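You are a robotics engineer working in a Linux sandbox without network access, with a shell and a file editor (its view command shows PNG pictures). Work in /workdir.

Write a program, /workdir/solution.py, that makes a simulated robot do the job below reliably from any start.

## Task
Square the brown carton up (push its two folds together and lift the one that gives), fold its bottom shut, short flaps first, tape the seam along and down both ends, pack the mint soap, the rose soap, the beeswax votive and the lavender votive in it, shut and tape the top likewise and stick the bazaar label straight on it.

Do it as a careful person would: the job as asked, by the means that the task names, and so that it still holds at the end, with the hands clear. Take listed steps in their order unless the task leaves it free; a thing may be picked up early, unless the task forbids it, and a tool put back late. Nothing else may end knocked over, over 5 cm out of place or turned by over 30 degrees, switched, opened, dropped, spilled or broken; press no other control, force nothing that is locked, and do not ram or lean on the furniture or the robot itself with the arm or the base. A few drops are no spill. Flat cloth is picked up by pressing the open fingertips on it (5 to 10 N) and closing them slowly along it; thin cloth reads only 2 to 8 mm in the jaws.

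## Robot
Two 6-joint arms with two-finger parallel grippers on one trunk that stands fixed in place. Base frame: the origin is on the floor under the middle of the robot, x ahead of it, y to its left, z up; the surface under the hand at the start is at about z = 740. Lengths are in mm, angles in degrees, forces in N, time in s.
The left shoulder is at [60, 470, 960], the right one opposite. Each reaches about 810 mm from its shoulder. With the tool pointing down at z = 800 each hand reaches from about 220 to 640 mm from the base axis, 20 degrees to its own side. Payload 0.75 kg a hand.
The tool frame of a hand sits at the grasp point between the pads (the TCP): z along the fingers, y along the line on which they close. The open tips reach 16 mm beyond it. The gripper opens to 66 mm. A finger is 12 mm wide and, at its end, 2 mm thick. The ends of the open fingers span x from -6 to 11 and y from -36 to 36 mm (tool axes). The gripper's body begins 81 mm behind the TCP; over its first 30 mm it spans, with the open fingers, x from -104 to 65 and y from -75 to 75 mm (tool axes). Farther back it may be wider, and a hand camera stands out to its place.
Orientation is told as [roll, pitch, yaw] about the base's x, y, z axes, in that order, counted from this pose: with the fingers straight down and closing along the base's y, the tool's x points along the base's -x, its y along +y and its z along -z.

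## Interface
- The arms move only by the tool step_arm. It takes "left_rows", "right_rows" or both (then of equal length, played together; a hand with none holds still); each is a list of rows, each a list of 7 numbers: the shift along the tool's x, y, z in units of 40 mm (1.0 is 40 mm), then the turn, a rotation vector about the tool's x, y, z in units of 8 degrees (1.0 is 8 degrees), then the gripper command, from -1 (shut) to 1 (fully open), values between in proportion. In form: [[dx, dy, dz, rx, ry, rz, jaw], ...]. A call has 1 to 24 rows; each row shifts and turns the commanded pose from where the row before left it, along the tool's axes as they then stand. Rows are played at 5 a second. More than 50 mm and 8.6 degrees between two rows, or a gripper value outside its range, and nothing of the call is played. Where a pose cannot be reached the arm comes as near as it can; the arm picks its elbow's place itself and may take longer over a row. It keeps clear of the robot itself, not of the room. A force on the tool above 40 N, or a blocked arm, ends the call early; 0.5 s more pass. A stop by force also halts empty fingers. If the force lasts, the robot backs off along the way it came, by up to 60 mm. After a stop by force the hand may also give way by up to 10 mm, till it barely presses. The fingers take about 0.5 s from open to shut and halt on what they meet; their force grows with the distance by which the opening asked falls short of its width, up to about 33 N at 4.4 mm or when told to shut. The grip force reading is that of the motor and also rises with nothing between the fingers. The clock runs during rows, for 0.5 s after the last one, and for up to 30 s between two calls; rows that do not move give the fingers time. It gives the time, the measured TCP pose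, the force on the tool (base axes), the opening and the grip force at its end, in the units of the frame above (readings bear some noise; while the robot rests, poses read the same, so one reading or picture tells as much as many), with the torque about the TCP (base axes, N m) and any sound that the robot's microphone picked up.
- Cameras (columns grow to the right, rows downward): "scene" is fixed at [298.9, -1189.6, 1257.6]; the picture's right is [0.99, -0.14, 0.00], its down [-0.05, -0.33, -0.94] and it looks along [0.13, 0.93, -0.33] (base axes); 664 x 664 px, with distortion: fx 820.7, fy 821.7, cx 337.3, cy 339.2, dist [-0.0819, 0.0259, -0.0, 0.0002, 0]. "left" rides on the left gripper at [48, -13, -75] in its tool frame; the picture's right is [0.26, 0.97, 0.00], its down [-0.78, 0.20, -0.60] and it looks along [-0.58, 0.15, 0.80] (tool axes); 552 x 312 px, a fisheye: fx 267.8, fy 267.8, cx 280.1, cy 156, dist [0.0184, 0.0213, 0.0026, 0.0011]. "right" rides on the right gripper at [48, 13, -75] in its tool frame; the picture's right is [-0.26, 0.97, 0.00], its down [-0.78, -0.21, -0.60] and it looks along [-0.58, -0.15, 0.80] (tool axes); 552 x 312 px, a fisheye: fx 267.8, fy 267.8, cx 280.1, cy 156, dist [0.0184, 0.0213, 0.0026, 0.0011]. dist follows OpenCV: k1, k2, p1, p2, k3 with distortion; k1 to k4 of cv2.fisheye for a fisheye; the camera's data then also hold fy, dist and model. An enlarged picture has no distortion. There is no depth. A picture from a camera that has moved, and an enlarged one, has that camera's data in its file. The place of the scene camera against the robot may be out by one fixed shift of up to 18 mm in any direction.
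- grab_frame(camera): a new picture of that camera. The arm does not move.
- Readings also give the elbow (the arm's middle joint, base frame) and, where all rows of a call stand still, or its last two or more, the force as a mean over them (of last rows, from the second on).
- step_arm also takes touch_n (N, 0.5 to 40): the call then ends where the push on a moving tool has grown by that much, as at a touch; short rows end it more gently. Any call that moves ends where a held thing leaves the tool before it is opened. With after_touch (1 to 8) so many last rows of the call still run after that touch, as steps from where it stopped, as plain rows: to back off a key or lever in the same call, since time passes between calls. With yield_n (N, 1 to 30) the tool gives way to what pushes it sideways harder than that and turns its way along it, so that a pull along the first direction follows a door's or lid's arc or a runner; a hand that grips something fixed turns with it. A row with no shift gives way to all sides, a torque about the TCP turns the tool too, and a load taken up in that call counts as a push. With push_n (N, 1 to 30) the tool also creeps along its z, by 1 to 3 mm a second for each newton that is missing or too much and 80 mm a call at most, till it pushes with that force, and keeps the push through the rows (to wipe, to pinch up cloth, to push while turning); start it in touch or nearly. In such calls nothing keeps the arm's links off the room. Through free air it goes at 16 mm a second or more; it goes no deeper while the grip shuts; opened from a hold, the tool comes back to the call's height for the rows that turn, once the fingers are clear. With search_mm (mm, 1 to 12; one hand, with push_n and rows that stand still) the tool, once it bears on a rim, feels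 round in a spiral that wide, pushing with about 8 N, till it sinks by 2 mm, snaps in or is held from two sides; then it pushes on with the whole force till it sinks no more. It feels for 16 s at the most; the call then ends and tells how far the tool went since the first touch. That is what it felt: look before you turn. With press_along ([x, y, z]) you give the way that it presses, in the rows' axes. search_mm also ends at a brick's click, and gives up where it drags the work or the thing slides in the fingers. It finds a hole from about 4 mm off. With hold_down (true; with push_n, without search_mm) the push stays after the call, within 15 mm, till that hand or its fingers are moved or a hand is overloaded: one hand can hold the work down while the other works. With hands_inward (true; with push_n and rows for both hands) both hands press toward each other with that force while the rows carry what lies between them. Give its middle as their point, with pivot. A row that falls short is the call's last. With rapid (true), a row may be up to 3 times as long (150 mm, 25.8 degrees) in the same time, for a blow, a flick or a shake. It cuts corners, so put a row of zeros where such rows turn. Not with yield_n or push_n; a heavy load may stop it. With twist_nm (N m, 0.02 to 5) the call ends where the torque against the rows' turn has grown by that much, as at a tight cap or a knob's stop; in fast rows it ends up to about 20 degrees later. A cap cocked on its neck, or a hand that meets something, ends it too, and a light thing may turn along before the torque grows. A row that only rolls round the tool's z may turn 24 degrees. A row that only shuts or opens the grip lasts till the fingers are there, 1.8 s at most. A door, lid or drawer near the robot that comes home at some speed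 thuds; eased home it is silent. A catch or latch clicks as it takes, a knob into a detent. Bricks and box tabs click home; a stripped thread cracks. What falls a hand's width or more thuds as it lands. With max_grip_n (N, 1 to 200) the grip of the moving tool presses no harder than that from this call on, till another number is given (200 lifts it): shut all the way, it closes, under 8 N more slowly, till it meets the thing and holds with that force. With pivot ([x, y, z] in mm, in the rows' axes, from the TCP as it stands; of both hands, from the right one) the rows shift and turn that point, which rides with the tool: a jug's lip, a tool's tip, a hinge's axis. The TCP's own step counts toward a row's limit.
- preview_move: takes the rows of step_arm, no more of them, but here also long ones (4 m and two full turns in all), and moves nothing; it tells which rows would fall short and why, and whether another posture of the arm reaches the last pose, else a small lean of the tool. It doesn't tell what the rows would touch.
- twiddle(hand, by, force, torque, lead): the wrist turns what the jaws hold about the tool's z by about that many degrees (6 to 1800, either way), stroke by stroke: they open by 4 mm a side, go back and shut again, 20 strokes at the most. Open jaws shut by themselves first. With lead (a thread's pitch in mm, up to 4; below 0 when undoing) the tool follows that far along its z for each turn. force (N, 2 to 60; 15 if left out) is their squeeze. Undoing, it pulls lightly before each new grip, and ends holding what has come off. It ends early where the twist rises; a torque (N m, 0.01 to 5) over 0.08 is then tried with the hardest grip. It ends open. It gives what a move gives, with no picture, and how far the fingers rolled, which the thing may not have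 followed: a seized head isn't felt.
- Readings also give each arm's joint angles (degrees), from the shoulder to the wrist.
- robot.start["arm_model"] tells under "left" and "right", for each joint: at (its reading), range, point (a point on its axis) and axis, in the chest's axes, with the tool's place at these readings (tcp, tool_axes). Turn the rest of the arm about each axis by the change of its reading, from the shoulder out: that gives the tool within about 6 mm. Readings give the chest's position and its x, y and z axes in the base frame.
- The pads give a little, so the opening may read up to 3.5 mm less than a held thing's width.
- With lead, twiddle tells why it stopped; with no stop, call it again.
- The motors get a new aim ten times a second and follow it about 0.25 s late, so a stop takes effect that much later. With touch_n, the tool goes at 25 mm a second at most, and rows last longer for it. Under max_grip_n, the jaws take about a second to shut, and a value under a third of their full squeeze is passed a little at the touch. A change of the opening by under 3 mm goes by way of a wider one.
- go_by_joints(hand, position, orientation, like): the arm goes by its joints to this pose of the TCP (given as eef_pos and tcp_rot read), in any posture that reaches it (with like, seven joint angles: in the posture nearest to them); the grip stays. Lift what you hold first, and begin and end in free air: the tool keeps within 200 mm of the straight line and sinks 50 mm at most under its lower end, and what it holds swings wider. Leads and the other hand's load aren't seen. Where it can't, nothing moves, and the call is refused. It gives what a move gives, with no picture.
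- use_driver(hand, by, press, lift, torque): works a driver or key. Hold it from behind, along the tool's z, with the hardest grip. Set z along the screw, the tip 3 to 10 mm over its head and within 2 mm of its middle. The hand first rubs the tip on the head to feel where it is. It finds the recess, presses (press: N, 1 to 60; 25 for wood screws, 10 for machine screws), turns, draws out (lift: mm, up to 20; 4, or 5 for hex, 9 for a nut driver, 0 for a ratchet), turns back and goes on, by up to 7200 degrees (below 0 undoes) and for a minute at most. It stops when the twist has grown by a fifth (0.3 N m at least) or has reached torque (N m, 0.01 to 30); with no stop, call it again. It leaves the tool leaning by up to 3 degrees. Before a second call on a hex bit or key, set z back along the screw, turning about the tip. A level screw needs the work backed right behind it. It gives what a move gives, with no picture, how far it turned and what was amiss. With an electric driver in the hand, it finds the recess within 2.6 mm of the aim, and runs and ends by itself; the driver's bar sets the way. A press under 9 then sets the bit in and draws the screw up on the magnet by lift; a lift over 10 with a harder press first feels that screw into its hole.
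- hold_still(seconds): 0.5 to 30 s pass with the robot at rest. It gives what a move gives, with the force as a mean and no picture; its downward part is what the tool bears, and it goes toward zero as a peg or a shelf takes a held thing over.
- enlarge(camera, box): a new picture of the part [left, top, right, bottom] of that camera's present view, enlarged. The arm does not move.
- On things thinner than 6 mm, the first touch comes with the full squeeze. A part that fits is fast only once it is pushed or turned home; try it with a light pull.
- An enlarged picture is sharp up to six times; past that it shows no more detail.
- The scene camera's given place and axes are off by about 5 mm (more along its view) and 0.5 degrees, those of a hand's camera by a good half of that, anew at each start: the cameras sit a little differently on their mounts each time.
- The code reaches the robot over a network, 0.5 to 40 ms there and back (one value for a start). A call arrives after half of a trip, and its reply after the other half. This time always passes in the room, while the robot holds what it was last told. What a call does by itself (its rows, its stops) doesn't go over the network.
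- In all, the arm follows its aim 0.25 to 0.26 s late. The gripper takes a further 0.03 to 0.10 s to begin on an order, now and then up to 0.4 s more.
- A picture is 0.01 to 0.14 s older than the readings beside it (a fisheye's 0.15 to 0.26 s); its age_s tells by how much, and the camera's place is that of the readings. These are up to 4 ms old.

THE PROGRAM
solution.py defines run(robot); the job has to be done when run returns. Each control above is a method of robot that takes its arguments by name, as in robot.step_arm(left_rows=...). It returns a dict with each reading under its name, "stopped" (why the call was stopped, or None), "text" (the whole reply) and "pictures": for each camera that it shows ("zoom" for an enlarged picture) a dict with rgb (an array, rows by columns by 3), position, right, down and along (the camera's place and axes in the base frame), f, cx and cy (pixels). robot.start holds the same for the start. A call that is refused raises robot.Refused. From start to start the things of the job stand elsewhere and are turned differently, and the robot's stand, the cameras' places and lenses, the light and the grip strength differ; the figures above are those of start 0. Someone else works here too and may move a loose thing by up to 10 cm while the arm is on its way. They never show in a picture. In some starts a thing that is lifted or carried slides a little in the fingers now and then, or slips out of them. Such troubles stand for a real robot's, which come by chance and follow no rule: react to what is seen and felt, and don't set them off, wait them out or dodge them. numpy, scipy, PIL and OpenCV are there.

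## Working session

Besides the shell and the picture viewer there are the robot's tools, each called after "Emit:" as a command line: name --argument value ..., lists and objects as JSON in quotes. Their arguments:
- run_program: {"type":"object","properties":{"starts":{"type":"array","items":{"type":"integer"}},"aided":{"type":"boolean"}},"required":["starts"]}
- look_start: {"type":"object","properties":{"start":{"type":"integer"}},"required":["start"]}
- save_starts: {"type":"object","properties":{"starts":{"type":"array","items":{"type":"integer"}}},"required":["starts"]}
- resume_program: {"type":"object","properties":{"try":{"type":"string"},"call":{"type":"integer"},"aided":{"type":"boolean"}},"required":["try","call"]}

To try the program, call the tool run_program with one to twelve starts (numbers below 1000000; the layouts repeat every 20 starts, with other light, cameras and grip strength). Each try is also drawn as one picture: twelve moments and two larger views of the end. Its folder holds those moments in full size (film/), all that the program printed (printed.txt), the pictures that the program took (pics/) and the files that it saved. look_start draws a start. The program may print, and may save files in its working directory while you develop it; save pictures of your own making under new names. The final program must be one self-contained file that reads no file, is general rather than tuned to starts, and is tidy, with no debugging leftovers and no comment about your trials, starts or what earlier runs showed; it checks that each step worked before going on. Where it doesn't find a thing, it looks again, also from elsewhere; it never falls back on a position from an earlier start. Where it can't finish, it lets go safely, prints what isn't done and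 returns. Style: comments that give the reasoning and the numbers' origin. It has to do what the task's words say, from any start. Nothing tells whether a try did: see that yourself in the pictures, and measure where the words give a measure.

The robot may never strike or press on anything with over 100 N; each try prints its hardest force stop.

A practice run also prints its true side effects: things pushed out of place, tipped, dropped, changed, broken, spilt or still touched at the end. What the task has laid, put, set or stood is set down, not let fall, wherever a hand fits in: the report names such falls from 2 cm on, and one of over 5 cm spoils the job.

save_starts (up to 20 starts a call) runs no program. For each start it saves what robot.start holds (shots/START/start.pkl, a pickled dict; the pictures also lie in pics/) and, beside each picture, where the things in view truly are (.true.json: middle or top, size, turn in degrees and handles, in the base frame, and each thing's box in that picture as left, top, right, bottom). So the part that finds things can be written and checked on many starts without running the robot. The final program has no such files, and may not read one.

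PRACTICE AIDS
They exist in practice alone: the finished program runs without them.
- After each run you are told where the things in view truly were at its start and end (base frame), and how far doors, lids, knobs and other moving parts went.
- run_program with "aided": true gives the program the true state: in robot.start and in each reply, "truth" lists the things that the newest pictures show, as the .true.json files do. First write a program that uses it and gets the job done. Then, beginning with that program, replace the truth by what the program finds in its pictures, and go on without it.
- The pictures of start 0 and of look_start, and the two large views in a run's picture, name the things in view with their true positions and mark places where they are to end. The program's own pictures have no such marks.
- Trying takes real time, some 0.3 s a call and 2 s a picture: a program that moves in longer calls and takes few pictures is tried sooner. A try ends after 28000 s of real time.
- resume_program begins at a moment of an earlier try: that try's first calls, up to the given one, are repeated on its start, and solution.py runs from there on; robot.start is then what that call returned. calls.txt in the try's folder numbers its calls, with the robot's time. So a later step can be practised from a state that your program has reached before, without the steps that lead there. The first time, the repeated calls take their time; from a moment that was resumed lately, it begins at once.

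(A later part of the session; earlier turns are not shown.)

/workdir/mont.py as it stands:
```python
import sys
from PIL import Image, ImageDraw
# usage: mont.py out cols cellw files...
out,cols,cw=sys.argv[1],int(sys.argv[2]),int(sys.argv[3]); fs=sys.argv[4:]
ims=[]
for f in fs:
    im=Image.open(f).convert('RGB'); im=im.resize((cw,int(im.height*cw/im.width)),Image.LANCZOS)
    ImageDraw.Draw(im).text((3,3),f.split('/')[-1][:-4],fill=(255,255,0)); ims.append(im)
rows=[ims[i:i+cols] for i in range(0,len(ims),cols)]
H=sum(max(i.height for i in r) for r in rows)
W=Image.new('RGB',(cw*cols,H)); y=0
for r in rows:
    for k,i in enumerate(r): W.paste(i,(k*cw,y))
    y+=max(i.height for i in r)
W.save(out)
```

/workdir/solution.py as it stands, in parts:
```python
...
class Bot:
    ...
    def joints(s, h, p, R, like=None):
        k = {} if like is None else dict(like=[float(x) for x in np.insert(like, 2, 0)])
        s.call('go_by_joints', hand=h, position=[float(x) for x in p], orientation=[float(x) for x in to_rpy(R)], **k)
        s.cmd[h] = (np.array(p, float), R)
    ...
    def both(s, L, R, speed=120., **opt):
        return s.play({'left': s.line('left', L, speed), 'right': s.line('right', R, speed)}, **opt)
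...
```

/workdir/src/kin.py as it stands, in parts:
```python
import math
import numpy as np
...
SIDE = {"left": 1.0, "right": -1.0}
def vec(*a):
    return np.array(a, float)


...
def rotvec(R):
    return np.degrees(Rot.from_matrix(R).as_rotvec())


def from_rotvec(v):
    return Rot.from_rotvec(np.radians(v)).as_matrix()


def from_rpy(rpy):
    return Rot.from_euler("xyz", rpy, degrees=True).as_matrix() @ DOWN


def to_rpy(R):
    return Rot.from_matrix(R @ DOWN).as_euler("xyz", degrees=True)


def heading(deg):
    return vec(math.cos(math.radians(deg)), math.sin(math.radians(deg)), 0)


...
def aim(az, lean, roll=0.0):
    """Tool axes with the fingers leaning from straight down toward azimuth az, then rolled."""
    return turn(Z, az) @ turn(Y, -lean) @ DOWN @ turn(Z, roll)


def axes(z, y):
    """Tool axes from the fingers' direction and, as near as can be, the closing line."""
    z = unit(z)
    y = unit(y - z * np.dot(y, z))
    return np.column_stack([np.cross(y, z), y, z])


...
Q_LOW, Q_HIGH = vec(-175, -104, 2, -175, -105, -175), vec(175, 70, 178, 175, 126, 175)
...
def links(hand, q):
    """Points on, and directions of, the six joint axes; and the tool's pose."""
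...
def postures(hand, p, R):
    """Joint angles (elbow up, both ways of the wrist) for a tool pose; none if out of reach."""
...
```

```bash
cd /workdir; D=$(ls -d runs/* | tail -1); cat > an.py <<'EOF'
import pickle,sys,numpy as np
np.set_printoptions(suppress=True,linewidth=200,precision=1)
D,P=pickle.load(open(sys.argv[1],'rb'))
try:
    import matplotlib; print('mpl')
except Exception as e: print(e)
for h in ['right']:
    d=[x for x in D if x[1]==h]
    for i in range(1,40):
        print(d[i][0], 'dcmd',d[i][2]-d[i-1][2],'moved',d[i][4]-d[i-1][4],'err',d[i][2]-d[i][4])
EOF
python3 an.py $D/id.pkl; python3 mont.py pics/a.png 3 552 $D/pics/0[4-9]*_right.png $D/pics/0[4-9]*_left.png
```

```text
No module named 'matplotlib'
rnd dcmd [ 0.9  1.3  0.2  7.   3.8 -8. ] moved [ 0.6  0.1  0.2  7.1  3.1 -8.5] err [ 0.1  0.4  0.4  0.3  0.2 -0.1]
hold dcmd [0. 0. 0. 0. 0. 0.] moved [0.  0.1 0.  0.2 0.1 0. ] err [ 0.1  0.3  0.4  0.1  0.1 -0.1]
rnd dcmd [ -2.5  -1.7  -2.9 -13.   -1.7  10.3] moved [ -2.3  -0.3  -2.3 -12.1  -1.2   9.6] err [-0.1 -1.2 -0.1 -0.8 -0.5  0.6]
rnd dcmd [ 2.4  0.1  1.6  7.8 -1.9 -3.9] moved [ 2.1 -0.2  0.9  7.2 -1.8 -3.3] err [ 0.2 -0.8  0.6 -0.2 -0.6  0.1]
rnd dcmd [-0.4 -0.1  0.7  1.4 -1.8  2.5] moved [-0.1  0.   0.8  1.4 -1.9  1.9] err [-0.1 -1.   0.5 -0.2 -0.4  0.7]
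rnd dcmd [-0.7 -0.   0.2 -1.9  0.8 -2.8] moved [-0.6  0.   0.4 -1.6  0.2 -2.2] err [-0.2 -1.   0.3 -0.6  0.2  0.1]
rnd dcmd [-0.3  1.1 -0.1 -2.8  1.2  3.5] moved [-0.2 -0.1  0.  -3.   1.1  3.2] err [-0.3  0.2  0.2 -0.3  0.3  0.4]
hold dcmd [0. 0. 0. 0. 0. 0.] moved [0.  0.  0.  0.  0.1 0. ] err [-0.3  0.2  0.2 -0.3  0.2  0.4]
rnd dcmd [ 4.2 -0.8  1.6  1.5 -0.   2.9] moved [3.9 0.1 1.2 1.  0.4 3.2] err [ 0.  -0.8  0.6  0.2 -0.3  0.1]
rnd dcmd [-0.2  2.8 -4.2  5.9  5.4  2.7] moved [ 0.   1.9 -3.3  5.8  5.3  2.7] err [-0.2  0.2 -0.2  0.3 -0.1  0.1]
rnd dcmd [-1.  -0.2  1.4 -5.2 -6.5 -0.4] moved [-1.1  0.   0.4 -4.5 -5.9 -0.6] err [-0.1 -0.1  0.8 -0.4 -0.7  0.3]
rnd dcmd [ -1.4  -2.3   2.5  -4.1   2.7 -10.4] moved [-1.1 -1.5  2.9 -4.3  1.8 -9.7] err [-0.4 -0.9  0.4 -0.2  0.2 -0.4]
rnd dcmd [ 0.5 -0.8 -2.3  1.8 -1.5  3.9] moved [ 0.  -0.7 -1.8  1.7 -0.5  2.9] err [ 0.2 -1.  -0.  -0.1 -0.8  0.6]
hold dcmd [0. 0. 0. 0. 0. 0.] moved [ 0.   0.  -0.1  0.   0.   0.5] err [ 0.2 -1.   0.1 -0.1 -0.8  0.1]
rnd dcmd [-0.6  0.6  1.1  2.1  0.5 -1.9] moved [-0.1  0.   0.8  1.6 -0.2 -1.4] err [-0.4 -0.4  0.4  0.3 -0.1 -0.3]
rnd dcmd [-1.9 -0.  -0.7  0.2 -1.7  2.2] moved [-2.2 -0.1 -0.3  0.8 -1.3  1.4] err [-0.1 -0.3  0.  -0.2 -0.5  0.5]
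rnd dcmd [ 0.9  2.9  2.1 -3.7 -2.1  5. ] moved [ 0.7  2.3  1.7 -3.6 -2.4  5.2] err [ 0.1  0.2  0.4 -0.3 -0.2  0.3]
go dcmd [-21.8   0.6   2.4   1.7  10.5 -46.9] moved [-21.6   0.6   2.6   2.2  10.3 -46.7] err [-0.1  0.3  0.2 -0.8  0.   0.1]
rnd dcmd [3.  1.7 0.9 7.3 5.1 4. ] moved [3.  1.8 0.6 6.8 5.  3.9] err [-0.   0.2  0.6 -0.3  0.1  0.2]
hold dcmd [0. 0. 0. 0. 0. 0.] moved [ 0.   0.1  0.1  0.2  0.1 -0.1] err [-0.   0.1  0.5 -0.5  0.   0.3]
rnd dcmd [-3.9  0.5 -0.6 -6.1 -8.8 -3.6] moved [-3.6  0.6  0.  -5.7 -8.3 -3.4] err [-0.3  0.1 -0.1 -0.9 -0.4  0.1]
rnd dcmd [ 2.7 -2.  -0.8 -3.8  4.7 -2.9] moved [ 2.2 -0.9 -0.8 -3.7  4.3 -3.1] err [ 0.3 -1.1 -0.2 -0.9 -0.   0.3]
rnd dcmd [-3.2 -0.6 -0.7  4.3 -3.5  1.6] moved [-2.8 -0.6 -0.7  3.8 -3.2  1.3] err [-0.1 -1.  -0.2 -0.4 -0.3  0.6]
rnd dcmd [ 0.4 -0.3  1.7 -1.3  2.5 -0.5] moved [ 0.  -0.3  1.1 -0.6  1.9 -0.4] err [ 0.3 -1.   0.4 -1.1  0.2  0.5]
rnd dcmd [ 0.   0.7 -0.9  0.7 -0.   3.3] moved [ 0.1  0.  -0.3  0.   0.2  3.5] err [ 0.2 -0.3 -0.2 -0.4  0.   0.3]
hold dcmd [0. 0. 0. 0. 0. 0.] moved [0.1 0.  0.  0.  0.  0.1] err [ 0.1 -0.3 -0.2 -0.4  0.   0.2]
rnd dcmd [ 2.1  2.2 -2.   4.1 -1.4 -4.7] moved [ 2.2  1.7 -1.9  4.3 -1.2 -4.8] err [-0.   0.2 -0.3 -0.6 -0.2  0.3]
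rnd dcmd [ 0.4 -0.7  4.1 -8.2  5.  -1.6] moved [ 0.1  0.   3.4 -8.   4.6 -1.8] err [ 0.3 -0.5  0.4 -0.8  0.2  0.5]
rnd dcmd [ 0.3  0.4 -3.7  6.1  0.3 12.1] moved [ 0.4  0.  -3.2  5.9  0.7 11.9] err [ 0.2 -0.2 -0.1 -0.6 -0.2  0.7]
rnd dcmd [-0.3 -2.   3.  -1.6 -5.1 -5.6] moved [ 0.  -1.2  2.4 -1.6 -5.  -5. ] err [-0.1 -1.   0.5 -0.6 -0.3  0.1]
rnd dcmd [-2.   0.3 -2.1  1.9  2.3  0.4] moved [-2.  -0.1 -1.1  1.7  1.7  0. ] err [-0.1 -0.6 -0.4 -0.5  0.3  0.6]
hold dcmd [0. 0. 0. 0. 0. 0.] moved [0. 0. 0. 0. 0. 0.] err [-0.1 -0.6 -0.4 -0.5  0.3  0.6]
rnd dcmd [ 0.4  0.2  1.8 -4.1 -2.1 -3. ] moved [ 0.   0.   0.7 -3.3 -1.2 -2.9] err [ 0.3 -0.4  0.6 -1.2 -0.5  0.4]
rnd dcmd [-0.7  0.1 -0.6  0.5  2.2 -1.2] moved [-0.2  0.   0.  -0.1  1.3 -1. ] err [-0.2 -0.3  0.  -0.6  0.3  0.2]
rnd dcmd [ 4.2 -2.2 -0.  -7.6 -5.2  7.8] moved [ 3.6 -1.6  0.  -7.  -4.7  7.2] err [ 0.4 -0.9 -0.  -1.1 -0.2  0.8]
go dcmd [ 28.5  21.5 -50.    6.9  39.1  86.3] moved [ 28.8  20.3 -49.7   5.8  38.9  86.7] err [ 0.1  0.3 -0.3 -0.  -0.   0.4]
rnd dcmd [ 1.7  0.8  0.6 -6.8 -3.   1.2] moved [ 1.8  1.  -0.3 -6.5 -2.5  1.5] err [ 0.1  0.1  0.6 -0.3 -0.5  0.1]
hold dcmd [0. 0. 0. 0. 0. 0.] moved [ 0.   0.1  0.1  0.  -0.1  0. ] err [ 0.1  0.   0.5 -0.3 -0.4  0.1]
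rnd dcmd [-4.6 -1.9  0.6 13.2  1.1 -5.4] moved [-4.5 -0.5  0.5 12.8  0.7 -5.1] err [-0.1 -1.4  0.6  0.1 -0.  -0.1]
```

View /workdir/pics/a.png

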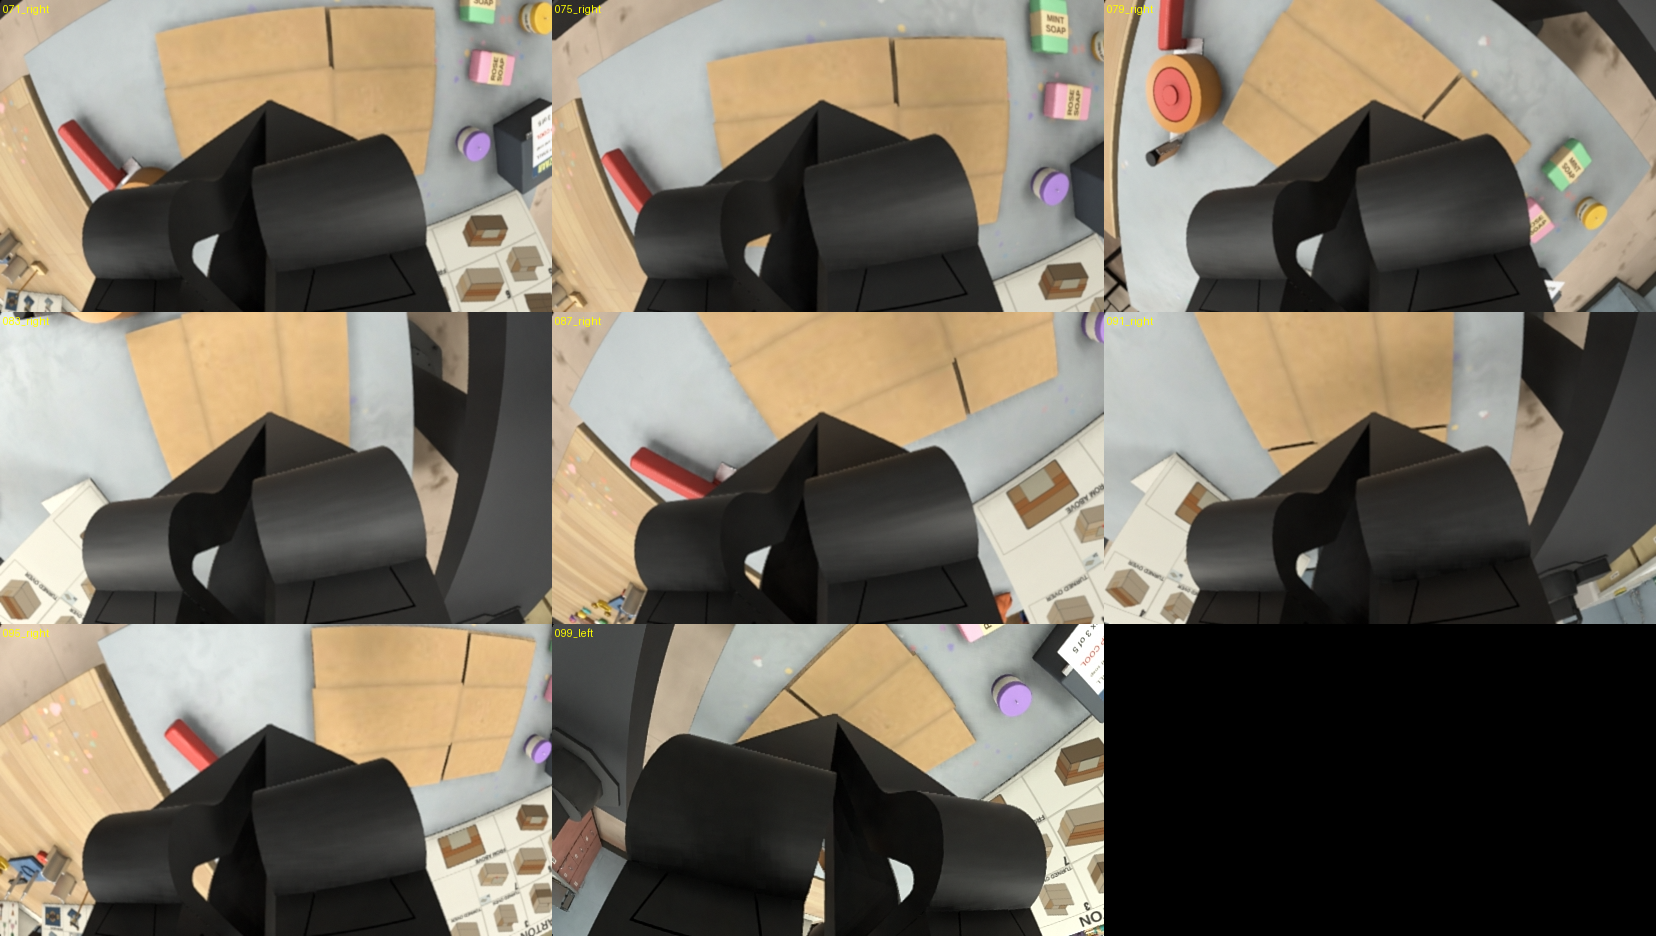

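```bash
cd /workdir; cat > src/cam.py <<'EOF'


class View:
    """A picture with its camera: turns points of the base frame into pixels and pixels into rays."""

    def __init__(self, pic):
        self.rgb = np.ascontiguousarray(pic["rgb"])
        self.p = np.array(pic["position"], float)
        u, _, vt = np.linalg.svd(np.column_stack([pic["right"], pic["down"], pic["along"]]))
        self.R = u @ vt
        self.f = vec(pic["f"], pic.get("fy") or pic["f"])
        self.c = vec(pic["cx"], pic["cy"])
        self.model = pic.get("model")
        self.k = np.array(pic["dist"], float) if self.model else np.zeros(5)

    def _bend(self, a):
        k, a2 = self.k, a * a
        if self.model == "fisheye":
            return a * (1 + a2 * (k[0] + a2 * (k[1] + a2 * (k[2] + a2 * k[3]))))
        return a * (1 + a2 * (k[0] + a2 * (k[1] + a2 * k[4])))

    def pixels(self, points):
        c = (np.asarray(points, float) - self.p) @ self.R
        r = np.maximum(np.hypot(c[..., 0], c[..., 1]), 1e-9)
        if self.model == "fisheye":
            a = np.minimum(np.arctan2(r, c[..., 2]), 1.5)
        else:
            a = np.minimum(r / np.maximum(c[..., 2], 1e-6), 1.2 if self.model else 50)
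        return c[..., :2] * (self._bend(a) / r)[..., None] * self.f + self.c

    def rays(self, pixels):
        m = (np.asarray(pixels, float) - self.c) / self.f
        r = np.maximum(np.hypot(m[..., 0], m[..., 1]), 1e-9)
        a = r.copy()
        for _ in range(8):
            a -= (self._bend(a) - r) * 1e-4 / (self._bend(a + 1e-4) - self._bend(a))
        if self.model != "fisheye":
            a = np.arctan(a)
        return np.concatenate([m * (np.sin(a) / r)[..., None], np.cos(a)[..., None]], -1) @ self.R.T

    def on_level(self, pixels, z):
        d = self.rays(pixels)
        return self.p + d * ((z - self.p[2]) / np.minimum(d[..., 2], -1e-3))[..., None]
EOF
cat > an.py <<'EOF'
exec(open('src/kin.py').read()); exec(open('src/cam.py').read())
import pickle,sys,copy
from scipy.optimize import least_squares
from scipy.ndimage import map_coordinates, distance_transform_edt
np.set_printoptions(suppress=True,linewidth=200,precision=1)
D,P=pickle.load(open(sys.argv[1],'rb'))
u=heading(-97.4); w=vec(-u[1],u[0],0)   # u left->right, w toward top flaps
o=vec(468,-144,0)
def C(a,b,z): return o+u*a+w*b+Z*z
def seg(a,b,n=25): return np.linspace(a,b,n)
pts=np.vstack([seg(C(3,-126,752),C(217,-126,751)),seg(C(3,126,752),C(217,126,751)),seg(C(-3,-126,752),C(-145,-126,746)),seg(C(-3,126,752),C(-145,126,746)),
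  seg(C(220,-50,750),C(220,50,750),12),seg(C(-150,-50,746),C(-150,50,746),12),seg(C(217,-125,750),C(217,-52,750),8),seg(C(217,125,750),C(217,52,750),8),seg(C(-147,-125,746),C(-147,-52,746),8),seg(C(-147,125,746),C(-147,52,746),8)])
goods={(60,85):(352,87,757),(120,140):(567,69,762),(20,30):(385,200,762),(160,175):(454,107,757)}
out=[]
for h,pic,(p,R),q,sc in P:
    v=View(pic); hsv=cv2.cvtColor(v.rgb,cv2.COLOR_RGB2HSV)
    m=((hsv[...,0]>12)&(hsv[...,0]<24)&(hsv[...,1]>80)&(hsv[...,2]>120)).astype(np.uint8)
    m=cv2.morphologyEx(m,cv2.MORPH_CLOSE,np.ones((7,7)))
    dark=cv2.dilate(cv2.morphologyEx((hsv[...,2]<100).astype(np.uint8),cv2.MORPH_OPEN,np.ones((7,7))),np.ones((13,13)))
    sd=distance_transform_edt(1-m)-distance_transform_edt(m); sd-=np.sign(sd)*.5
    v2=copy.copy(v)
    def setp(x):
        dR=from_rotvec(x[3:]); v2.R=dR@v.R; v2.p=p+x[:3]+dR@(v.p-p)
    x=np.zeros(6)
    for it,sc_ in enumerate([10,5,2,1]):
        setp(x); px=v2.pixels(pts); ok=(px[:,0]>4)&(px[:,0]<547)&(px[:,1]>4)&(px[:,1]<307)
        ok[ok]&=dark[px[ok,1].astype(int),px[ok,0].astype(int)]==0
        def res(x):
            setp(x); px=v2.pixels(pts[ok]); return np.r_[map_coordinates(sd,px.T[::-1],order=1,mode='nearest'),x[:3]/8,x[3:]/4]
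        x=least_squares(res,x,loss='soft_l1',f_scale=sc_,diff_step=None,x_scale=[1,1,1,.2,.2,.2]).x
    print(h,q.round(0),'dp',x[:3],'dR base',x[3:],'dR tool',R.T@x[3:],'n',ok.sum(),'rms',np.abs(res(x)[:-6]).mean().round(2))
    im=v.rgb.copy()
    for a in v.pixels(pts): cv2.circle(im,tuple(int(k) for k in a),1,(255,0,0),-1)
    for a in v2.pixels(pts): cv2.circle(im,tuple(int(k) for k in a),1,(0,255,0),-1)
    for a in v2.pixels(list(goods.values())): cv2.circle(im,tuple(int(k) for k in a),2,(0,0,255),-1)
    out.append(im)
cv2.imwrite('pics/a.png',np.vstack([np.hstack(out[0:3]),np.hstack([out[6],out[7],out[9]])])[...,::-1])
EOF
python3 an.py runs/005_start0/id.pkl
```

```text
right [36. 20. 74.  6. 93. 36.] dp [-1.9 -6.7  1.6] dR base [3.4 0.6 0.9] dR tool [-3.2  0.6 -1.5] n 96 rms 0.32
right [34. 28. 72. 11. 97. 33.] dp [-2.9 -4.   1.5] dR base [3.4 0.2 0.7] dR tool [-2.9  0.2 -1.8] n 97 rms 0.39
right [ 39.  28.  66.  -1. 103.  -6.] dp [-5.8  0.2  1.6] dR base [2.6 0.3 1.2] dR tool [-1.7 -1.6 -1.7] n 72 rms 0.29
right [ 29.   8.  96.  -4.  78. -60.] dp [-5.9  1.5  1. ] dR base [ 2.  -0.   0.6] dR tool [ 0.1 -2.  -0.6] n 48 rms 0.22
right [29. 17. 88.  0. 75. 49.] dp [ 2.6 -0.1  0.5] dR base [2.2 0.6 0.3] dR tool [-1.8  1.3 -0.4] n 62 rms 0.56
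right [ 22.   6. 106.  11.  66. -72.] dp [  4.2 -12.7   4.1] dR base [4.1 1.4 0.4] dR tool [-1.4 -4.1 -0.1] n 51 rms 0.58
right [ 14. -13. 117.   1.  77.  14.] dp [-3.7  8.4 10.5] dR base [ 0.3 -0.6  0.5] dR tool [-0.3 -0.6 -0.5] n 108 rms 0.49
left [ 58.  34.  52.   2.  84. -12.] dp [-5.4 -3.6 -7.6] dR base [-1.8  0.7  1.9] dR tool [ 0.9 -1.5 -2.1] n 69 rms 0.39
left [ 51.  34.  64.  10.  72. -41.] dp [ 1.  -3.5  5.3] dR base [-2.4  2.6  2.7] dR tool [ 1.9 -2.5 -3.3] n 68 rms 0.26
left [59. 28. 74. -2. 70.  9.] dp [-1.9 -0.9 -5.1] dR base [-1.8  0.4  2.8] dR tool [ 1.  -1.1 -3. ] n 43 rms 0.4
```

View /workdir/pics/a.png

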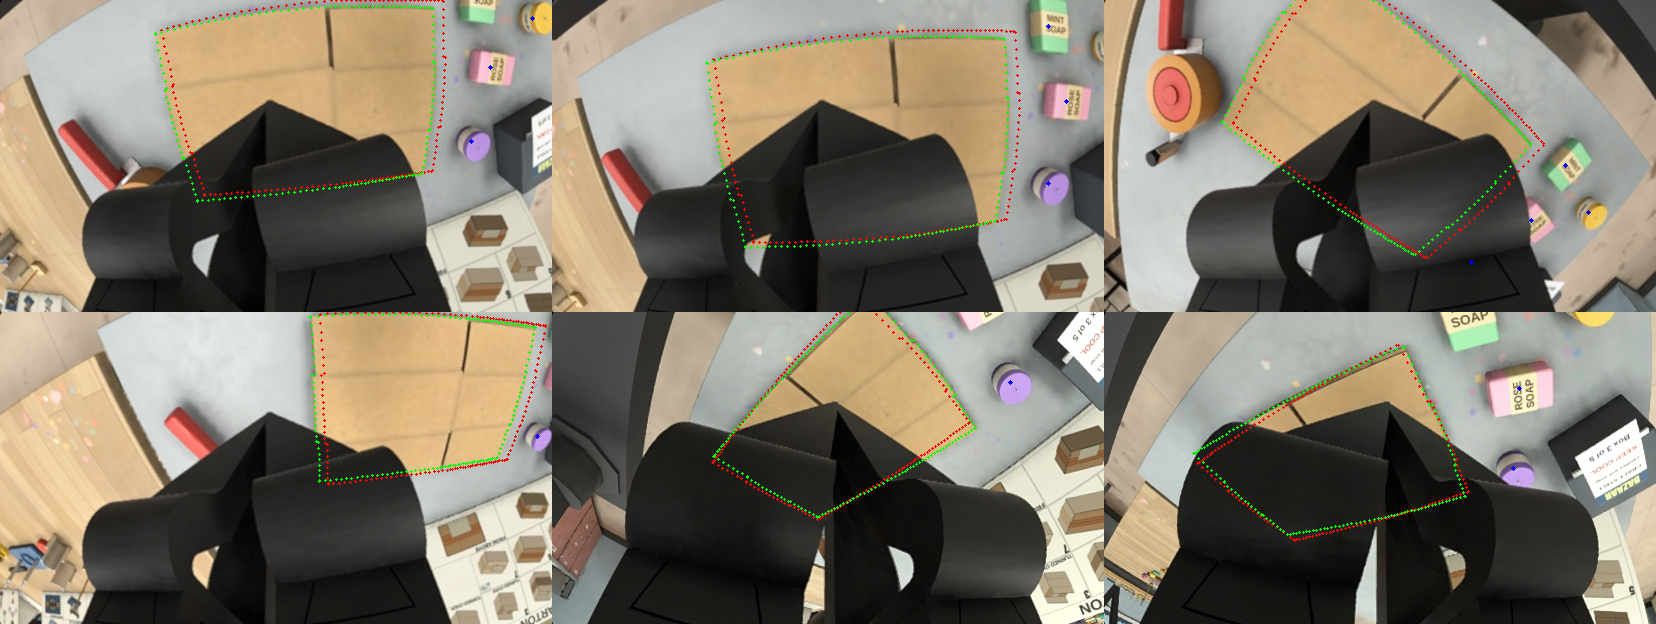

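```bash
cd /workdir; cat > an.py <<'EOF'
exec(open('src/kin.py').read())
import pickle,sys
np.set_printoptions(suppress=True,linewidth=200,precision=2)
D,P=pickle.load(open(sys.argv[1],'rb'))
for h in SIDE:
    d=[x for x in D if x[1]==h and x[0]!='pic']
    T=[];E=[];S=[]
    for i,x in enumerate(d):
        pts,dirs,p,R=links(h,x[4])
        T.append([np.dot(np.cross(a,(p-o)/1000),x[5])+np.dot(a,x[6]) for o,a in zip(pts,dirs)]); E.append(x[2]-x[4]); S.append(x[4]-d[i-1][4])
    T=np.array(T);E=np.array(E);S=np.array(S)
    for j in range(6):
        k=np.polyfit(E[:,j],T[:,j],1); r=T[:,j]-np.polyval(k,E[:,j])
        up=S[:,j]>.3; dn=S[:,j]<-.3
        print(h,j,'k Nm/deg',k,'res deg',(r.std()/k[0]).round(2),'up',E[up,j].mean().round(2),E[up,j].std().round(2),'dn',E[dn,j].mean().round(2),E[dn,j].std().round(2),'T up/dn',T[up,j].mean().round(2),T[dn,j].mean().round(2))
EOF
python3 an.py runs/005_start0/id.pkl
```

```text
left 0 k Nm/deg [-0.35  0.15] res deg -0.93 up 0.23 0.15 dn 0.0 0.11 T up/dn 0.04 0.18
left 1 k Nm/deg [-1.99  0.06] res deg -0.37 up 0.26 0.33 dn -0.78 0.16 T up/dn -0.56 1.58
left 2 k Nm/deg [-3.17 -0.15] res deg -0.27 up 0.35 0.14 dn -0.54 0.15 T up/dn -1.62 1.74
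left 3 k Nm/deg [-0.01 -0.02] res deg -13.04 up -0.04 1.69 dn -0.75 0.75 T up/dn -0.06 0.04
left 4 k Nm/deg [-0.46 -0.  ] res deg -1.71 up 0.12 0.31 dn -0.29 0.22 T up/dn -0.09 0.16
left 5 k Nm/deg [-0.   -0.01] res deg -13.46 up 0.58 0.62 dn 0.34 1.87 T up/dn -0.0 -0.02
right 0 k Nm/deg [-0.47  0.03] res deg -0.45 up 0.12 0.11 dn -0.1 0.12 T up/dn 0.01 0.09
right 1 k Nm/deg [-0.89 -0.21] res deg -0.87 up 0.2 0.08 dn -1.04 0.16 T up/dn -0.15 0.75
right 2 k Nm/deg [-3.34  0.48] res deg -0.35 up 0.55 0.2 dn -0.17 0.13 T up/dn -1.83 1.57
right 3 k Nm/deg [-0.11 -0.04] res deg -0.89 up -0.08 0.32 dn -0.58 0.38 T up/dn -0.03 0.05
right 4 k Nm/deg [-0.04 -0.36] res deg -25.27 up 0.04 0.21 dn -0.48 0.17 T up/dn -0.29 -0.33
right 5 k Nm/deg [-0.01 -0.  ] res deg -4.85 up 0.37 0.23 dn 0.02 0.31 T up/dn -0.02 0.02
```

```bash
cd /workdir; cat > src/mot.py <<'EOF'


class Trouble(Exception):
    """A step that cannot go on; the message tells what was seen or felt."""


# Half the dead band of each joint in degrees: how far friction lets it trail its command.
DEAD_BAND = vec(0.12, 0.58, 0.38, 0.3, 0.25, 0.2)
ROW_MM, ROW_DEG = 36.0, 6.2          # a row's limits (50 mm, 8.6 degrees), less room for that lead
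OPEN, SHUT = 66.0, 0.0


def nearest_posture(hand, p, R, q):
    found = [a for a in postures(hand, p, R) if np.all(a > Q_LOW + 1) and np.all(a < Q_HIGH - 1)]
    return min(found, key=lambda a: np.abs(a - q).sum()) if found else None


class Arm:
    """What one arm was last told: the wanted pose, and the command that leads it by the friction."""

    def __init__(self, hand, reply):
        self.hand = hand
        self.bias = vec(0, -0.35, 0.05, 0, -0.1, 0)
        self.jaw = min(OPEN, reply[hand + "_opening"])
        self.read(reply)
        self.restart(self.at, self.axes)

    def read(self, reply):
        h = self.hand
        self.at, self.axes = np.array(reply[h + "_eef_pos"], float), from_rpy(reply[h + "_tcp_rot"])
        self.joints = np.delete(np.array(reply[h + "_joint angles"], float), 2)
        self.force = np.array(reply.get(h + "_mean force", reply[h + "_wrist_force"]), float)
        self.opening = reply[h + "_opening"]

    def restart(self, p, R):
        """The command is known to be this pose; what is wanted is where the tool stands."""
        self.sent = (np.array(p, float), R)
        self.p, self.R, self.q = self.at.copy(), self.axes.copy(), self.joints.copy()
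        q = nearest_posture(self.hand, *self.sent, self.joints)
        self.lead = np.zeros(6) if q is None else np.clip((q - self.joints - self.bias) / DEAD_BAND, -1, 1)

    def plan(self, way, speed, spin):
        """Straight legs through the waypoints (p, R, jaw), each of which may be None, as rows."""
        p0, R0, jaw, rows = self.p, self.R, self.jaw, []
        for w in way:
            p, R, j = (*w, None, None)[:3]
            p, R = p0 if p is None else np.array(p, float), R0 if R is None else R
            jaw = jaw if j is None else j
            v = rotvec(R0.T @ R)
            n = max(1, math.ceil(np.linalg.norm(p - p0) / min(ROW_MM, speed / 5) - 1e-6),
                    math.ceil(np.linalg.norm(v) / min(ROW_DEG, spin / 5) - 1e-6))
            rows += [(p0 + (p - p0) * k / n, R0 @ from_rotvec(v * k / n), jaw) for k in range(1, n + 1)]
            p0, R0 = p, R
        return rows

    def commands(self, rows):
        """Each wanted pose with the command for it, or Trouble where the arm cannot follow."""
        q0, lead, out = self.q, self.lead, []
        for p, R, jaw in rows:
            q = nearest_posture(self.hand, p, R, q0)
            if q is None or np.abs(q - q0).max() > 45:
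                raise Trouble(f"the {self.hand} arm cannot reach {np.round(p)} that way")
            lead = np.clip(lead + (q - q0) / 0.12, -1, 1)
            out.append(dict(p=p, R=R, q=q, jaw=jaw, lead=lead,
                            sent=links(self.hand, q + self.bias + lead * DEAD_BAND)[2:]))
            q0 = q
        return out

    def rows(self, steps):
        (p0, R0), out = self.sent, []
        for s in steps:
            p, R = s["sent"]
            shift, spin = R0.T @ (p - p0), rotvec(R0.T @ R)
            shift *= min(1, 49.5 / max(np.linalg.norm(shift), 1e-9))
            spin *= min(1, 8.5 / max(np.linalg.norm(spin), 1e-9))
            p0, R0 = s["sent"] = p0 + R0 @ shift, R0 @ from_rotvec(spin)
            out.append([float(a) for a in (*shift / 40, *spin / 8, np.clip(s["jaw"] / 33 - 1, -1, 1))])
        return out

    def played(self, steps, stop):
        last = steps[-1]
        if not stop:
            self.p, self.R, self.q, self.lead, self.sent = (last[k] for k in ("p", "R", "q", "lead", "sent"))
            self.jaw = last["jaw"]
            return
        row = re.search(r"row (\d+)", stop)
        k = min(int(row.group(1)), len(steps)) - 1 if row else len(steps) - 1
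        self.jaw = steps[k]["jaw"]
        if "measured one" in stop:
            return self.restart(self.at, self.axes)
        (p0, R0), (p1, R1) = self.sent if k == 0 else steps[k - 1]["sent"], steps[k]["sent"]
        d = p1 - p0
        t = np.dot(self.at - p0, d) / np.dot(d, d) if np.dot(d, d) > 0.01 else 1.0
        self.restart(p0 + d * t, R0 @ from_rotvec(rotvec(R0.T @ R1) * np.clip(t, 0, 1)))


class Body:
    """The robot's calls, with both arms' poses kept in the base frame."""

    def __init__(self, robot):
        self.robot = robot
        self.arms = {h: Arm(h, robot.start) for h in SIDE}
        self.left, self.right = self.arms["left"], self.arms["right"]

    def call(self, name, **arguments):
        reply = getattr(self.robot, name)(**arguments)
        if "left_eef_pos" in reply:
            for arm in self.arms.values():
                arm.read(reply)
        return reply

    def play(self, rows, **options):
        """Plays wanted poses, row by row, for one hand or both. Returns why it stopped, if it did."""
        n = max(map(len, rows.values()))
        steps = {h: self.arms[h].commands(r + r[-1:] * (n - len(r))) for h, r in rows.items()}
        for i in range(0, n, 24):
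            part = {h: s[i:i + 24] for h, s in steps.items()}
            lists = {h + "_rows": self.arms[h].rows(s) for h, s in part.items()}
            stop = self.call("step_arm", **lists, **options)["stopped"]
            for h, s in part.items():
                self.arms[h].played(s, stop)
            if stop:
                return stop
        return None

    def move(self, hand, *way, speed=150.0, spin=31.0, **options):
        return self.play({hand: self.arms[hand].plan(way, speed, spin)}, **options)

    def move_both(self, left, right, speed=150.0, spin=31.0, **options):
        return self.play({"left": self.left.plan(left, speed, spin),
                          "right": self.right.plan(right, speed, spin)}, **options)

    def swing(self, hand, p, R, like=None):
        """Goes by the joints, which also makes the command known exactly."""
        arm = self.arms[hand]
        q = nearest_posture(hand, np.array(p, float), R, arm.q if like is None else like)
        if q is None:
            raise Trouble(f"the {hand} arm cannot reach {np.round(p)}")
        stop = self.call("go_by_joints", hand=hand, position=[float(a) for a in p],
                         orientation=[float(a) for a in to_rpy(R)],
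                         like=[float(a) for a in np.insert(q, 2, 0)])["stopped"]
        if stop:
            arm.restart(arm.at, arm.axes)
        else:
            arm.restart(p, R)
            arm.p, arm.R, arm.q = np.array(p, float), R, q
        return stop

    def settle(self, *hands, within=1.5):
        """In free air: takes out what is left between the wanted pose and the readings."""
        for _ in range(3):
            rows = {}
            for arm in (self.arms[h] for h in hands):
                if np.linalg.norm(arm.p - arm.at) > within:
                    error = arm.q - arm.joints
                    off = np.abs(error) > 0.12
                    q = nearest_posture(arm.hand, *arm.sent, arm.joints)
                    held = np.zeros(6) if q is None else q - arm.joints - arm.bias
                    # Only a joint that was pulled the right way and fell short shows a lasting load.
                    arm.bias += np.where(off & (arm.lead * error > 0), np.clip(error, -1, 1), 0)
                    arm.lead = np.where(off, np.sign(error), arm.lead)
                    rows[arm.hand] = [(arm.p, arm.R, arm.jaw)]
            if not rows:
                return
            self.play(rows)

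    def look(self, camera="scene", box=None):
        if box is None:
            return View(self.call("grab_frame", camera=camera)["pictures"][camera])
        return View(self.call("enlarge", camera=camera, box=[int(a) for a in box])["pictures"]["zoom"])
EOF
sed -i 's/^import math$/import math\nimport re/' src/kin.py
cat > src/dev.py <<'EOF'


import pickle
np.set_printoptions(suppress=True, linewidth=200, precision=1)
LOG = open('log.txt', 'w')
def log(*a): print(*a, file=LOG, flush=True)
class Dev(Body):
    def __init__(s, robot):
        s.n = 0; s.truth = {}; s.r = robot.start; s.fresh=set()
        for t in robot.start.get('truth') or []: s.truth[t['name']] = t
        s.scene = View(robot.start['pictures']['scene']) if 'scene' in robot.start.get('pictures', {}) else None
        super().__init__(robot)
    def call(s, name, **k):
        s.n += 1
        r = super().call(name, **k)
        if 'left_eef_pos' in r: s.r = r
        if r.get('pictures'): s.fresh=set(t['name'] for t in r.get('truth') or [])
        for t in r.get('truth') or []: s.truth[t['name']] = t
        if r.get('stopped'): log(f'  [{s.n}] STOP', r['stopped'][:110])
        for l in r['text'].split('\n'):
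            if any(w in l for w in ('sound', 'heard', 'microphone', 'short')): log(f'  [{s.n}]', l[:200])
        return r
    def show(s, tag='', hands=SIDE):
        for h in hands:
            a = s.arms[h]
            log(f"[{s.n}] {tag} {h[0]} p={a.at} e={a.at - a.p} F={a.force} o={a.opening} q={a.joints.round(0).astype(int)}")
    def snap(s, name, centre=None, half=230, cam='scene'):
        if cam == 'scene' and centre is not None:
            if s.scene is None: s.scene = s.look()
            c = s.scene.pixels(centre); r = s.scene.f[0] * half / np.linalg.norm(s.scene.p - centre)
            r = min(r, 331); c = np.clip(c, r, 663 - r)
            v = s.look('scene', [c[0] - r, c[1] - r, c[0] + r, c[1] + r])
        else:
            v = s.look(cam)
        cv2.imwrite(f's{s.n:03d}_{name}.jpg', v.rgb[..., ::-1])
        return v
    def carton(s, tag=''):
        c = s.truth.get('brown carton')
        short = lambda n: ''.join(w[0] for w in n.split()[2:])
        log(f'[{s.n}] {tag}', ' '.join(f"{short(n)}={t['now']:.0f}" for n, t in sorted(s.truth.items()) if 'now' in t and n in s.fresh),
            (c['centre'], c['yaw'], c['tilt']) if c and 'brown carton' in s.fresh else '')
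EOF
cat > mk.sh <<'EOF'
#!/bin/bash
cat src/kin.py src/cam.py src/mot.py src/dev.py "$@" > solution.py; python3 -m py_compile solution.py && echo ok
EOF
cat > last.sh <<'EOF'
#!/bin/bash
D=$(ls -d runs/* | tail -1); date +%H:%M; echo $D; cat $D/log.txt; grep -A30 Traceback $D/printed.txt | tail -5
ls $D/s*.jpg >/dev/null 2>&1 && python3 mont.py pics/a.png ${1:-4} ${2:-480} $D/s*.jpg
EOF
chmod +x last.sh
cat > exp.py <<'EOF'
def run(robot):
    b=Dev(robot)
    az=-97.4; u=heading(az); w=vec(-u[1],u[0],0); F=vec(487,5,740)
    C=lambda a,bb,z: F+u*a+w*bb+Z*z
    mid=C(170,0,70)
    RL=aim(az,38); RR=aim(az+180,20)
    tip=lambda P,R: P-R[:,2]*16
    b.move_both([(tip(C(-18,0,120),RL),RL)],[(tip(C(390,0,120),RR),RR)]); b.show()
    b.move_both([(tip(C(-18,0,25),RL),)],[(tip(C(390,0,25),RR),)]); b.show()
    b.move('left',(tip(C(-18,0,-15),RL),),touch_n=4); b.show('',['left']); zl=b.left.at[2]-tip(F,RL)[2]
    b.move('right',(tip(C(390,0,-15),RR),),touch_n=4); b.show('',['right']); zr=b.right.at[2]-tip(F,RR)[2]
    log(zl,zr)
    b.move_both([(tip(C(-8,0,zl+1),RL),)],[(tip(C(378,0,zr+1),RR),)],speed=30); b.show()
    b.snap('a',mid,280); b.carton()
    b.move('right',(tip(C(355,0,zr+1),RR),),touch_n=4); b.show()
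    b.snap('b',mid,280); b.carton()
    p0=b.right.at.copy()
    arc=lambda t: p0+u*150*(math.cos(math.radians(t))-1)+Z*(150*math.sin(math.radians(t))-min(t,30)*0.6)
    t0=0
    for t in [10,20,40,60,80,95,110]:
        b.move('right',*[(arc(k)-u*2,) for k in np.linspace(t0,t,5)[1:]],speed=60); t0=t; b.show(t)
        b.snap(f't{t}',mid,280); b.carton()
    b.move('right',(b.right.p+u*60+Z*50,),speed=50); b.snap('rel',mid,280); b.carton()
    b.call('hold_still',seconds=5); b.snap('rel5',mid,280); b.carton()
EOF
./mk.sh exp.py
```

```text
ok
```

Emit:
run_program --starts '[0]' --aided true

```text
start 0: the program ran to its end; ended at 31 s after 26 calls; force stops 0; side effects: none; picture: runs/006_start0/film.png
truly, at the start (base frame, mm): mint soap middle [352.0, 87.0, 753.0], turned 80.0 degrees; brown carton inside top [429.0, -99.0, 818.0], turned -97.0 degrees; rose soap middle [454.0, 107.0, 753.0], turned 168.0 degrees; beeswax votive middle [385.0, 200.0, 758.0], turned 64.0 degrees; lavender votive middle [567.0, 69.0, 758.0], turned 111.0 degrees; bazaar label middle [561.0, 187.0, 815.0], turned -75.0 degrees; brown carton back bottom flap middle [366.0, -242.0, 751.0], turned to 0.0 degrees (shut 90.0, open 0.0); brown carton front bottom flap middle [385.0, -93.0, 742.0], turned to 0.0 degrees (shut 90.0, open 0.0); brown carton left bottom flap middle [393.0, -59.0, 748.0], turned to 0.0 degrees (shut 90.0, open 0.0); brown carton right bottom flap middle [365.0, -277.0, 744.0], turned to -0.0 degrees (shut 90.0, open 0.0); brown carton back wall middle [454.0, -253.0, 751.0], turned to 178.0 degrees (shut 90.0, open 0.0); brown carton left wall middle [477.0, -70.0, 748.0], turned to 2.0 degrees (shut 90.0, open 0.0); brown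 carton right wall middle [449.0, -288.0, 744.0], turned to 2.0 degrees (shut 90.0, open 0.0); label feeder middle [586.0, 194.0, 777.0], turned -75.0 degrees; brown carton back top flap middle [542.0, -265.0, 751.0], turned to 0.0 degrees (shut 90.0, open 0.0); brown carton left top flap middle [562.0, -81.0, 748.0], turned to 0.0 degrees (shut 90.0, open 0.0)
truly, at the end (base frame, mm): mint soap middle [352.0, 87.0, 753.0], turned 80.0 degrees; brown carton inside top [429.0, -99.0, 818.0], turned -97.0 degrees; rose soap middle [454.0, 107.0, 753.0], turned 168.0 degrees; beeswax votive middle [385.0, 200.0, 758.0], turned 64.0 degrees; lavender votive middle [570.0, 68.0, 758.0], turned 113.0 degrees; bazaar label middle [561.0, 187.0, 815.0], turned -75.0 degrees; brown carton left wall middle [477.0, -70.0, 748.0], turned to 2.0 degrees (shut 90.0, open 0.0); brown carton left top flap middle [562.0, -81.0, 748.0], turned to 0.0 degrees (shut 90.0, open 0.0); brown carton left bottom flap middle [393.0, -59.0, 748.0], turned to 0.0 degrees (shut 90.0, open 0.0); brown carton front top flap middle [561.0, -116.0, 742.0], turned to 0.0 degrees (shut 90.0, open 0.0); brown carton front bottom flap middle [385.0, -93.0, 742.0], turned to 0.0 degrees (shut 90.0, open 0.0); label feeder middle [586.0, 194.0, 777.0], turned -75.0 degrees; brown carton back wall middle [454.0, -253.0, 751.0], turned to 178.0 degrees (shut 90.0, open 0.0); brown carton right wall middle [449.0, -288.0, 744.0], turned to 2.0 degrees (shut 90.0, open 0.0); brown carton back top flap middle [542.0, -265.0, 751.0], turned to 0.0 degrees (shut 90.0, open 0.0); brown carton back bottom flap middle [366.0, -242.0, 751.0], turned to 0.0 degrees (shut 90.0, open 0.0)
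truly, parts that move: brown carton back bottom flap turns from 90 (shut) to 0 (open) degrees: 0 at the start, 0 to 0 on the way, 0 at the end; brown carton front bottom flap turns from 90 (shut) to 0 (open) degrees: 0 at the start, 0 to 0 on the way, 0 at the end; brown carton left bottom flap turns from 90 (shut) to 0 (open) degrees: 0 at the start, 0 to 0 on the way, 0 at the end; brown carton right bottom flap turns from 90 (shut) to 0 (open) degrees: -0 at the start, -0 to -0 on the way, -0 at the end; brown carton back wall turns from 90 (shut) to 0 (open) degrees: 178 at the start, 178 to 178 on the way, 178 at the end; brown carton left wall turns from 90 (shut) to 0 (open) degrees: 2 at the start, 2 to 2 on the way, 2 at the end; brown carton right wall turns from 90 (shut) to 0 (open) degrees: 2 at the start, 2 to 2 on the way, 2 at the end; brown carton back top flap turns from 90 (shut) to 0 (open) degrees: 0 at the start, 0 to 0 on the way, 0 at the end
```

```bash
cd /workdir; ./last.sh
```

```text
17:40
runs/006_start0
[1]  l p=[490.   33.1 872.4] e=[-0.6  0.5 -0.2] F=[-11.4   8.2   0.7] o=66.0 q=[ 35  47  61  39  59 -79]
[1]  r p=[ 435.7 -383.6  875.3] e=[-0.4  3.6  0.3] F=[-7.   0.6 -0.3] o=66.1 q=[  2  13 113  26  53 -96]
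[2]  l p=[491.1  32.3 779.3] e=[ 0.5 -0.3  1.7] F=[-9.   5.9  3.6] o=66.0 q=[ 35  56  62  44  51 -88]
[2]  r p=[ 436.3 -384.2  781.8] e=[0.2 3.  1.8] F=[ 1.7 -0.2  3. ] o=66.1 q=[   2   26  117   34   39 -107]
  [3] STOP stopped in row 2 (left hand): the force on the tool changed by as much as was asked; the commanded pose now li
[3]  l p=[491.6  29.5 764.6] e=[0. 0. 0.] F=[ 3.7 -4.3 -0.8] o=66.0 q=[ 35  58  61  45  50 -90]
  [4] STOP stopped in row 1 (right hand): the force on the tool changed by as much as was asked; the commanded pose now l
[4]  r p=[ 434.7 -385.3  776. ] e=[0. 0. 0.] F=[ 2.1 -0.6 -4.5] o=66.1 q=[   2   26  117   34   39 -107]
11.991827942292502 20.964918067425515
[5]  l p=[486.8  20.5 766.9] e=[-2.5 -2.2  1.3] F=[-9.9  7.2  3.8] o=66.0 q=[ 36  58  61  45  50 -89]
[5]  r p=[ 439.3 -373.5  779.8] e=[1.7 1.8 2.8] F=[-3.7 -0.3  0.1] o=66.1 q=[   4   26  116   34   39 -106]
[6]  bbf=0 btf=0 bw=178 lbf=0 ltf=0 lw=2 rbf=-0 rtf=-0 rw=2 
[7]  l p=[487.1  20.3 767. ] e=[-2.2 -2.4  1.4] F=[-7.8  6.7  2.5] o=66.0 q=[ 36  58  61  45  50 -89]
[7]  r p=[ 443.7 -350.   782.5] e=[3.1 2.5 5.5] F=[-6.  -1.5  3.6] o=66.1 q=[   7   27  114   34   38 -102]
[8]  bbf=0 btf=0 bw=178 lbf=0 ltf=0 lw=2 rbf=-0 rtf=-0 rw=2 
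[9] 10 l p=[487.3  20.2 767.1] e=[-2.  -2.5  1.5] F=[-7.6  6.7  2.9] o=66.0 q=[ 36  58  61  45  50 -89]
[9] 10 r p=[ 447.3 -343.5  807.1] e=[3.  2.3 4.6] F=[ 0.6  0.4 -6.4] o=66.1 q=[  8  24 113  31  42 -97]
[10]  bbf=0 btf=0 bw=178 lbf=0 ltf=0 lw=2 rbf=-0 rtf=-0 rw=2 
[11] 20 l p=[487.3  20.2 767. ] e=[-2.  -2.5  1.4] F=[-6.4  6.   1.8] o=66.0 q=[ 36  58  60  45  50 -89]
[11] 20 r p=[ 447.3 -338.4  826.8] e=[2.2 0.6 5. ] F=[ 1.2  0.4 -5.3] o=66.1 q=[  9  21 112  29  45 -94]
[12]  bbf=0 btf=0 bw=178 ftf=0 lbf=0 ltf=0 lw=2 rbf=-0 rtf=-0 rw=2 
[13] 40 l p=[487.5  20.1 767. ] e=[-1.8 -2.6  1.4] F=[-5.5  6.   3.5] o=66.0 q=[ 36  58  60  45  50 -89]
[13] 40 r p=[ 450.3 -313.8  865.2] e=[ 1.8 -0.6  4.3] F=[ 2.2 -0.3 -5.5] o=66.1 q=[ 13  18 108  26  50 -86]
[14]  bbf=0 btf=0 bw=178 ftf=0 lbf=0 ltf=0 lw=2 rbf=-0 rtf=-0 rw=2 
[15] 60 l p=[487.7  20.  767. ] e=[-1.6 -2.7  1.4] F=[-5.4  3.4  4.3] o=66.0 q=[ 36  58  60  45  50 -89]
[15] 60 r p=[ 455.  -274.9  897. ] e=[ 1.4 -1.3  2.6] F=[ 0.1  0.3 -5.3] o=66.1 q=[ 18  17 102  23  54 -77]
[16]  bbf=0 btf=0 bw=178 fbf=0 ftf=0 lbf=0 ltf=0 lw=2 rtf=-0 rw=2 
[17] 80 l p=[487.8  19.9 767. ] e=[-1.5 -2.8  1.4] F=[-4.   3.2  1. ] o=66.0 q=[ 36  58  60  45  50 -89]
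[17] 80 r p=[ 461.5 -226.7  918.7] e=[ 1.6 -1.6  6.5] F=[-8.4 -4.8 -0.6] o=66.1 q=[ 24  19  95  22  57 -69]
[18]  bbf=0 btf=0 bw=178 fbf=0 ftf=0 lbf=0 ltf=0 lw=2 rw=2 
[19] 95 l p=[487.7  19.8 767.1] e=[-1.6 -2.9  1.5] F=[-3.9  3.4  1.4] o=66.0 q=[ 36  58  60  45  50 -89]
[19] 95 r p=[ 466.6 -186.5  920.8] e=[ 1.6 -0.2  6.9] F=[-8.2 -4.  -0.9] o=66.1 q=[ 28  22  88  20  58 -64]
[20]  bbf=0 btf=0 bw=178 fbf=0 ftf=0 lbf=0 ltf=0 lw=2 rw=2 
[21] 110 l p=[487.7  19.7 767. ] e=[-1.6 -3.   1.4] F=[-4.1  1.9  1.7] o=66.0 q=[ 36  58  60  45  50 -89]
[21] 110 r p=[ 472.2 -149.1  913. ] e=[ 2.3 -0.7  7.5] F=[-7.9 -5.2 -1.3] o=66.1 q=[ 32  27  82  19  58 -59]
[22]  bbf=0 btf=0 bw=178 fbf=0 ftf=0 lbf=0 ltf=0 lw=2 rw=2 
[24]  bbf=0 btf=0 bw=178 fbf=0 ftf=0 lbf=0 ltf=0 lw=2 rw=2 
[26]  bbf=0 btf=0 bw=178 fbf=0 ftf=0 lbf=0 ltf=0 lw=2 rw=2 
```

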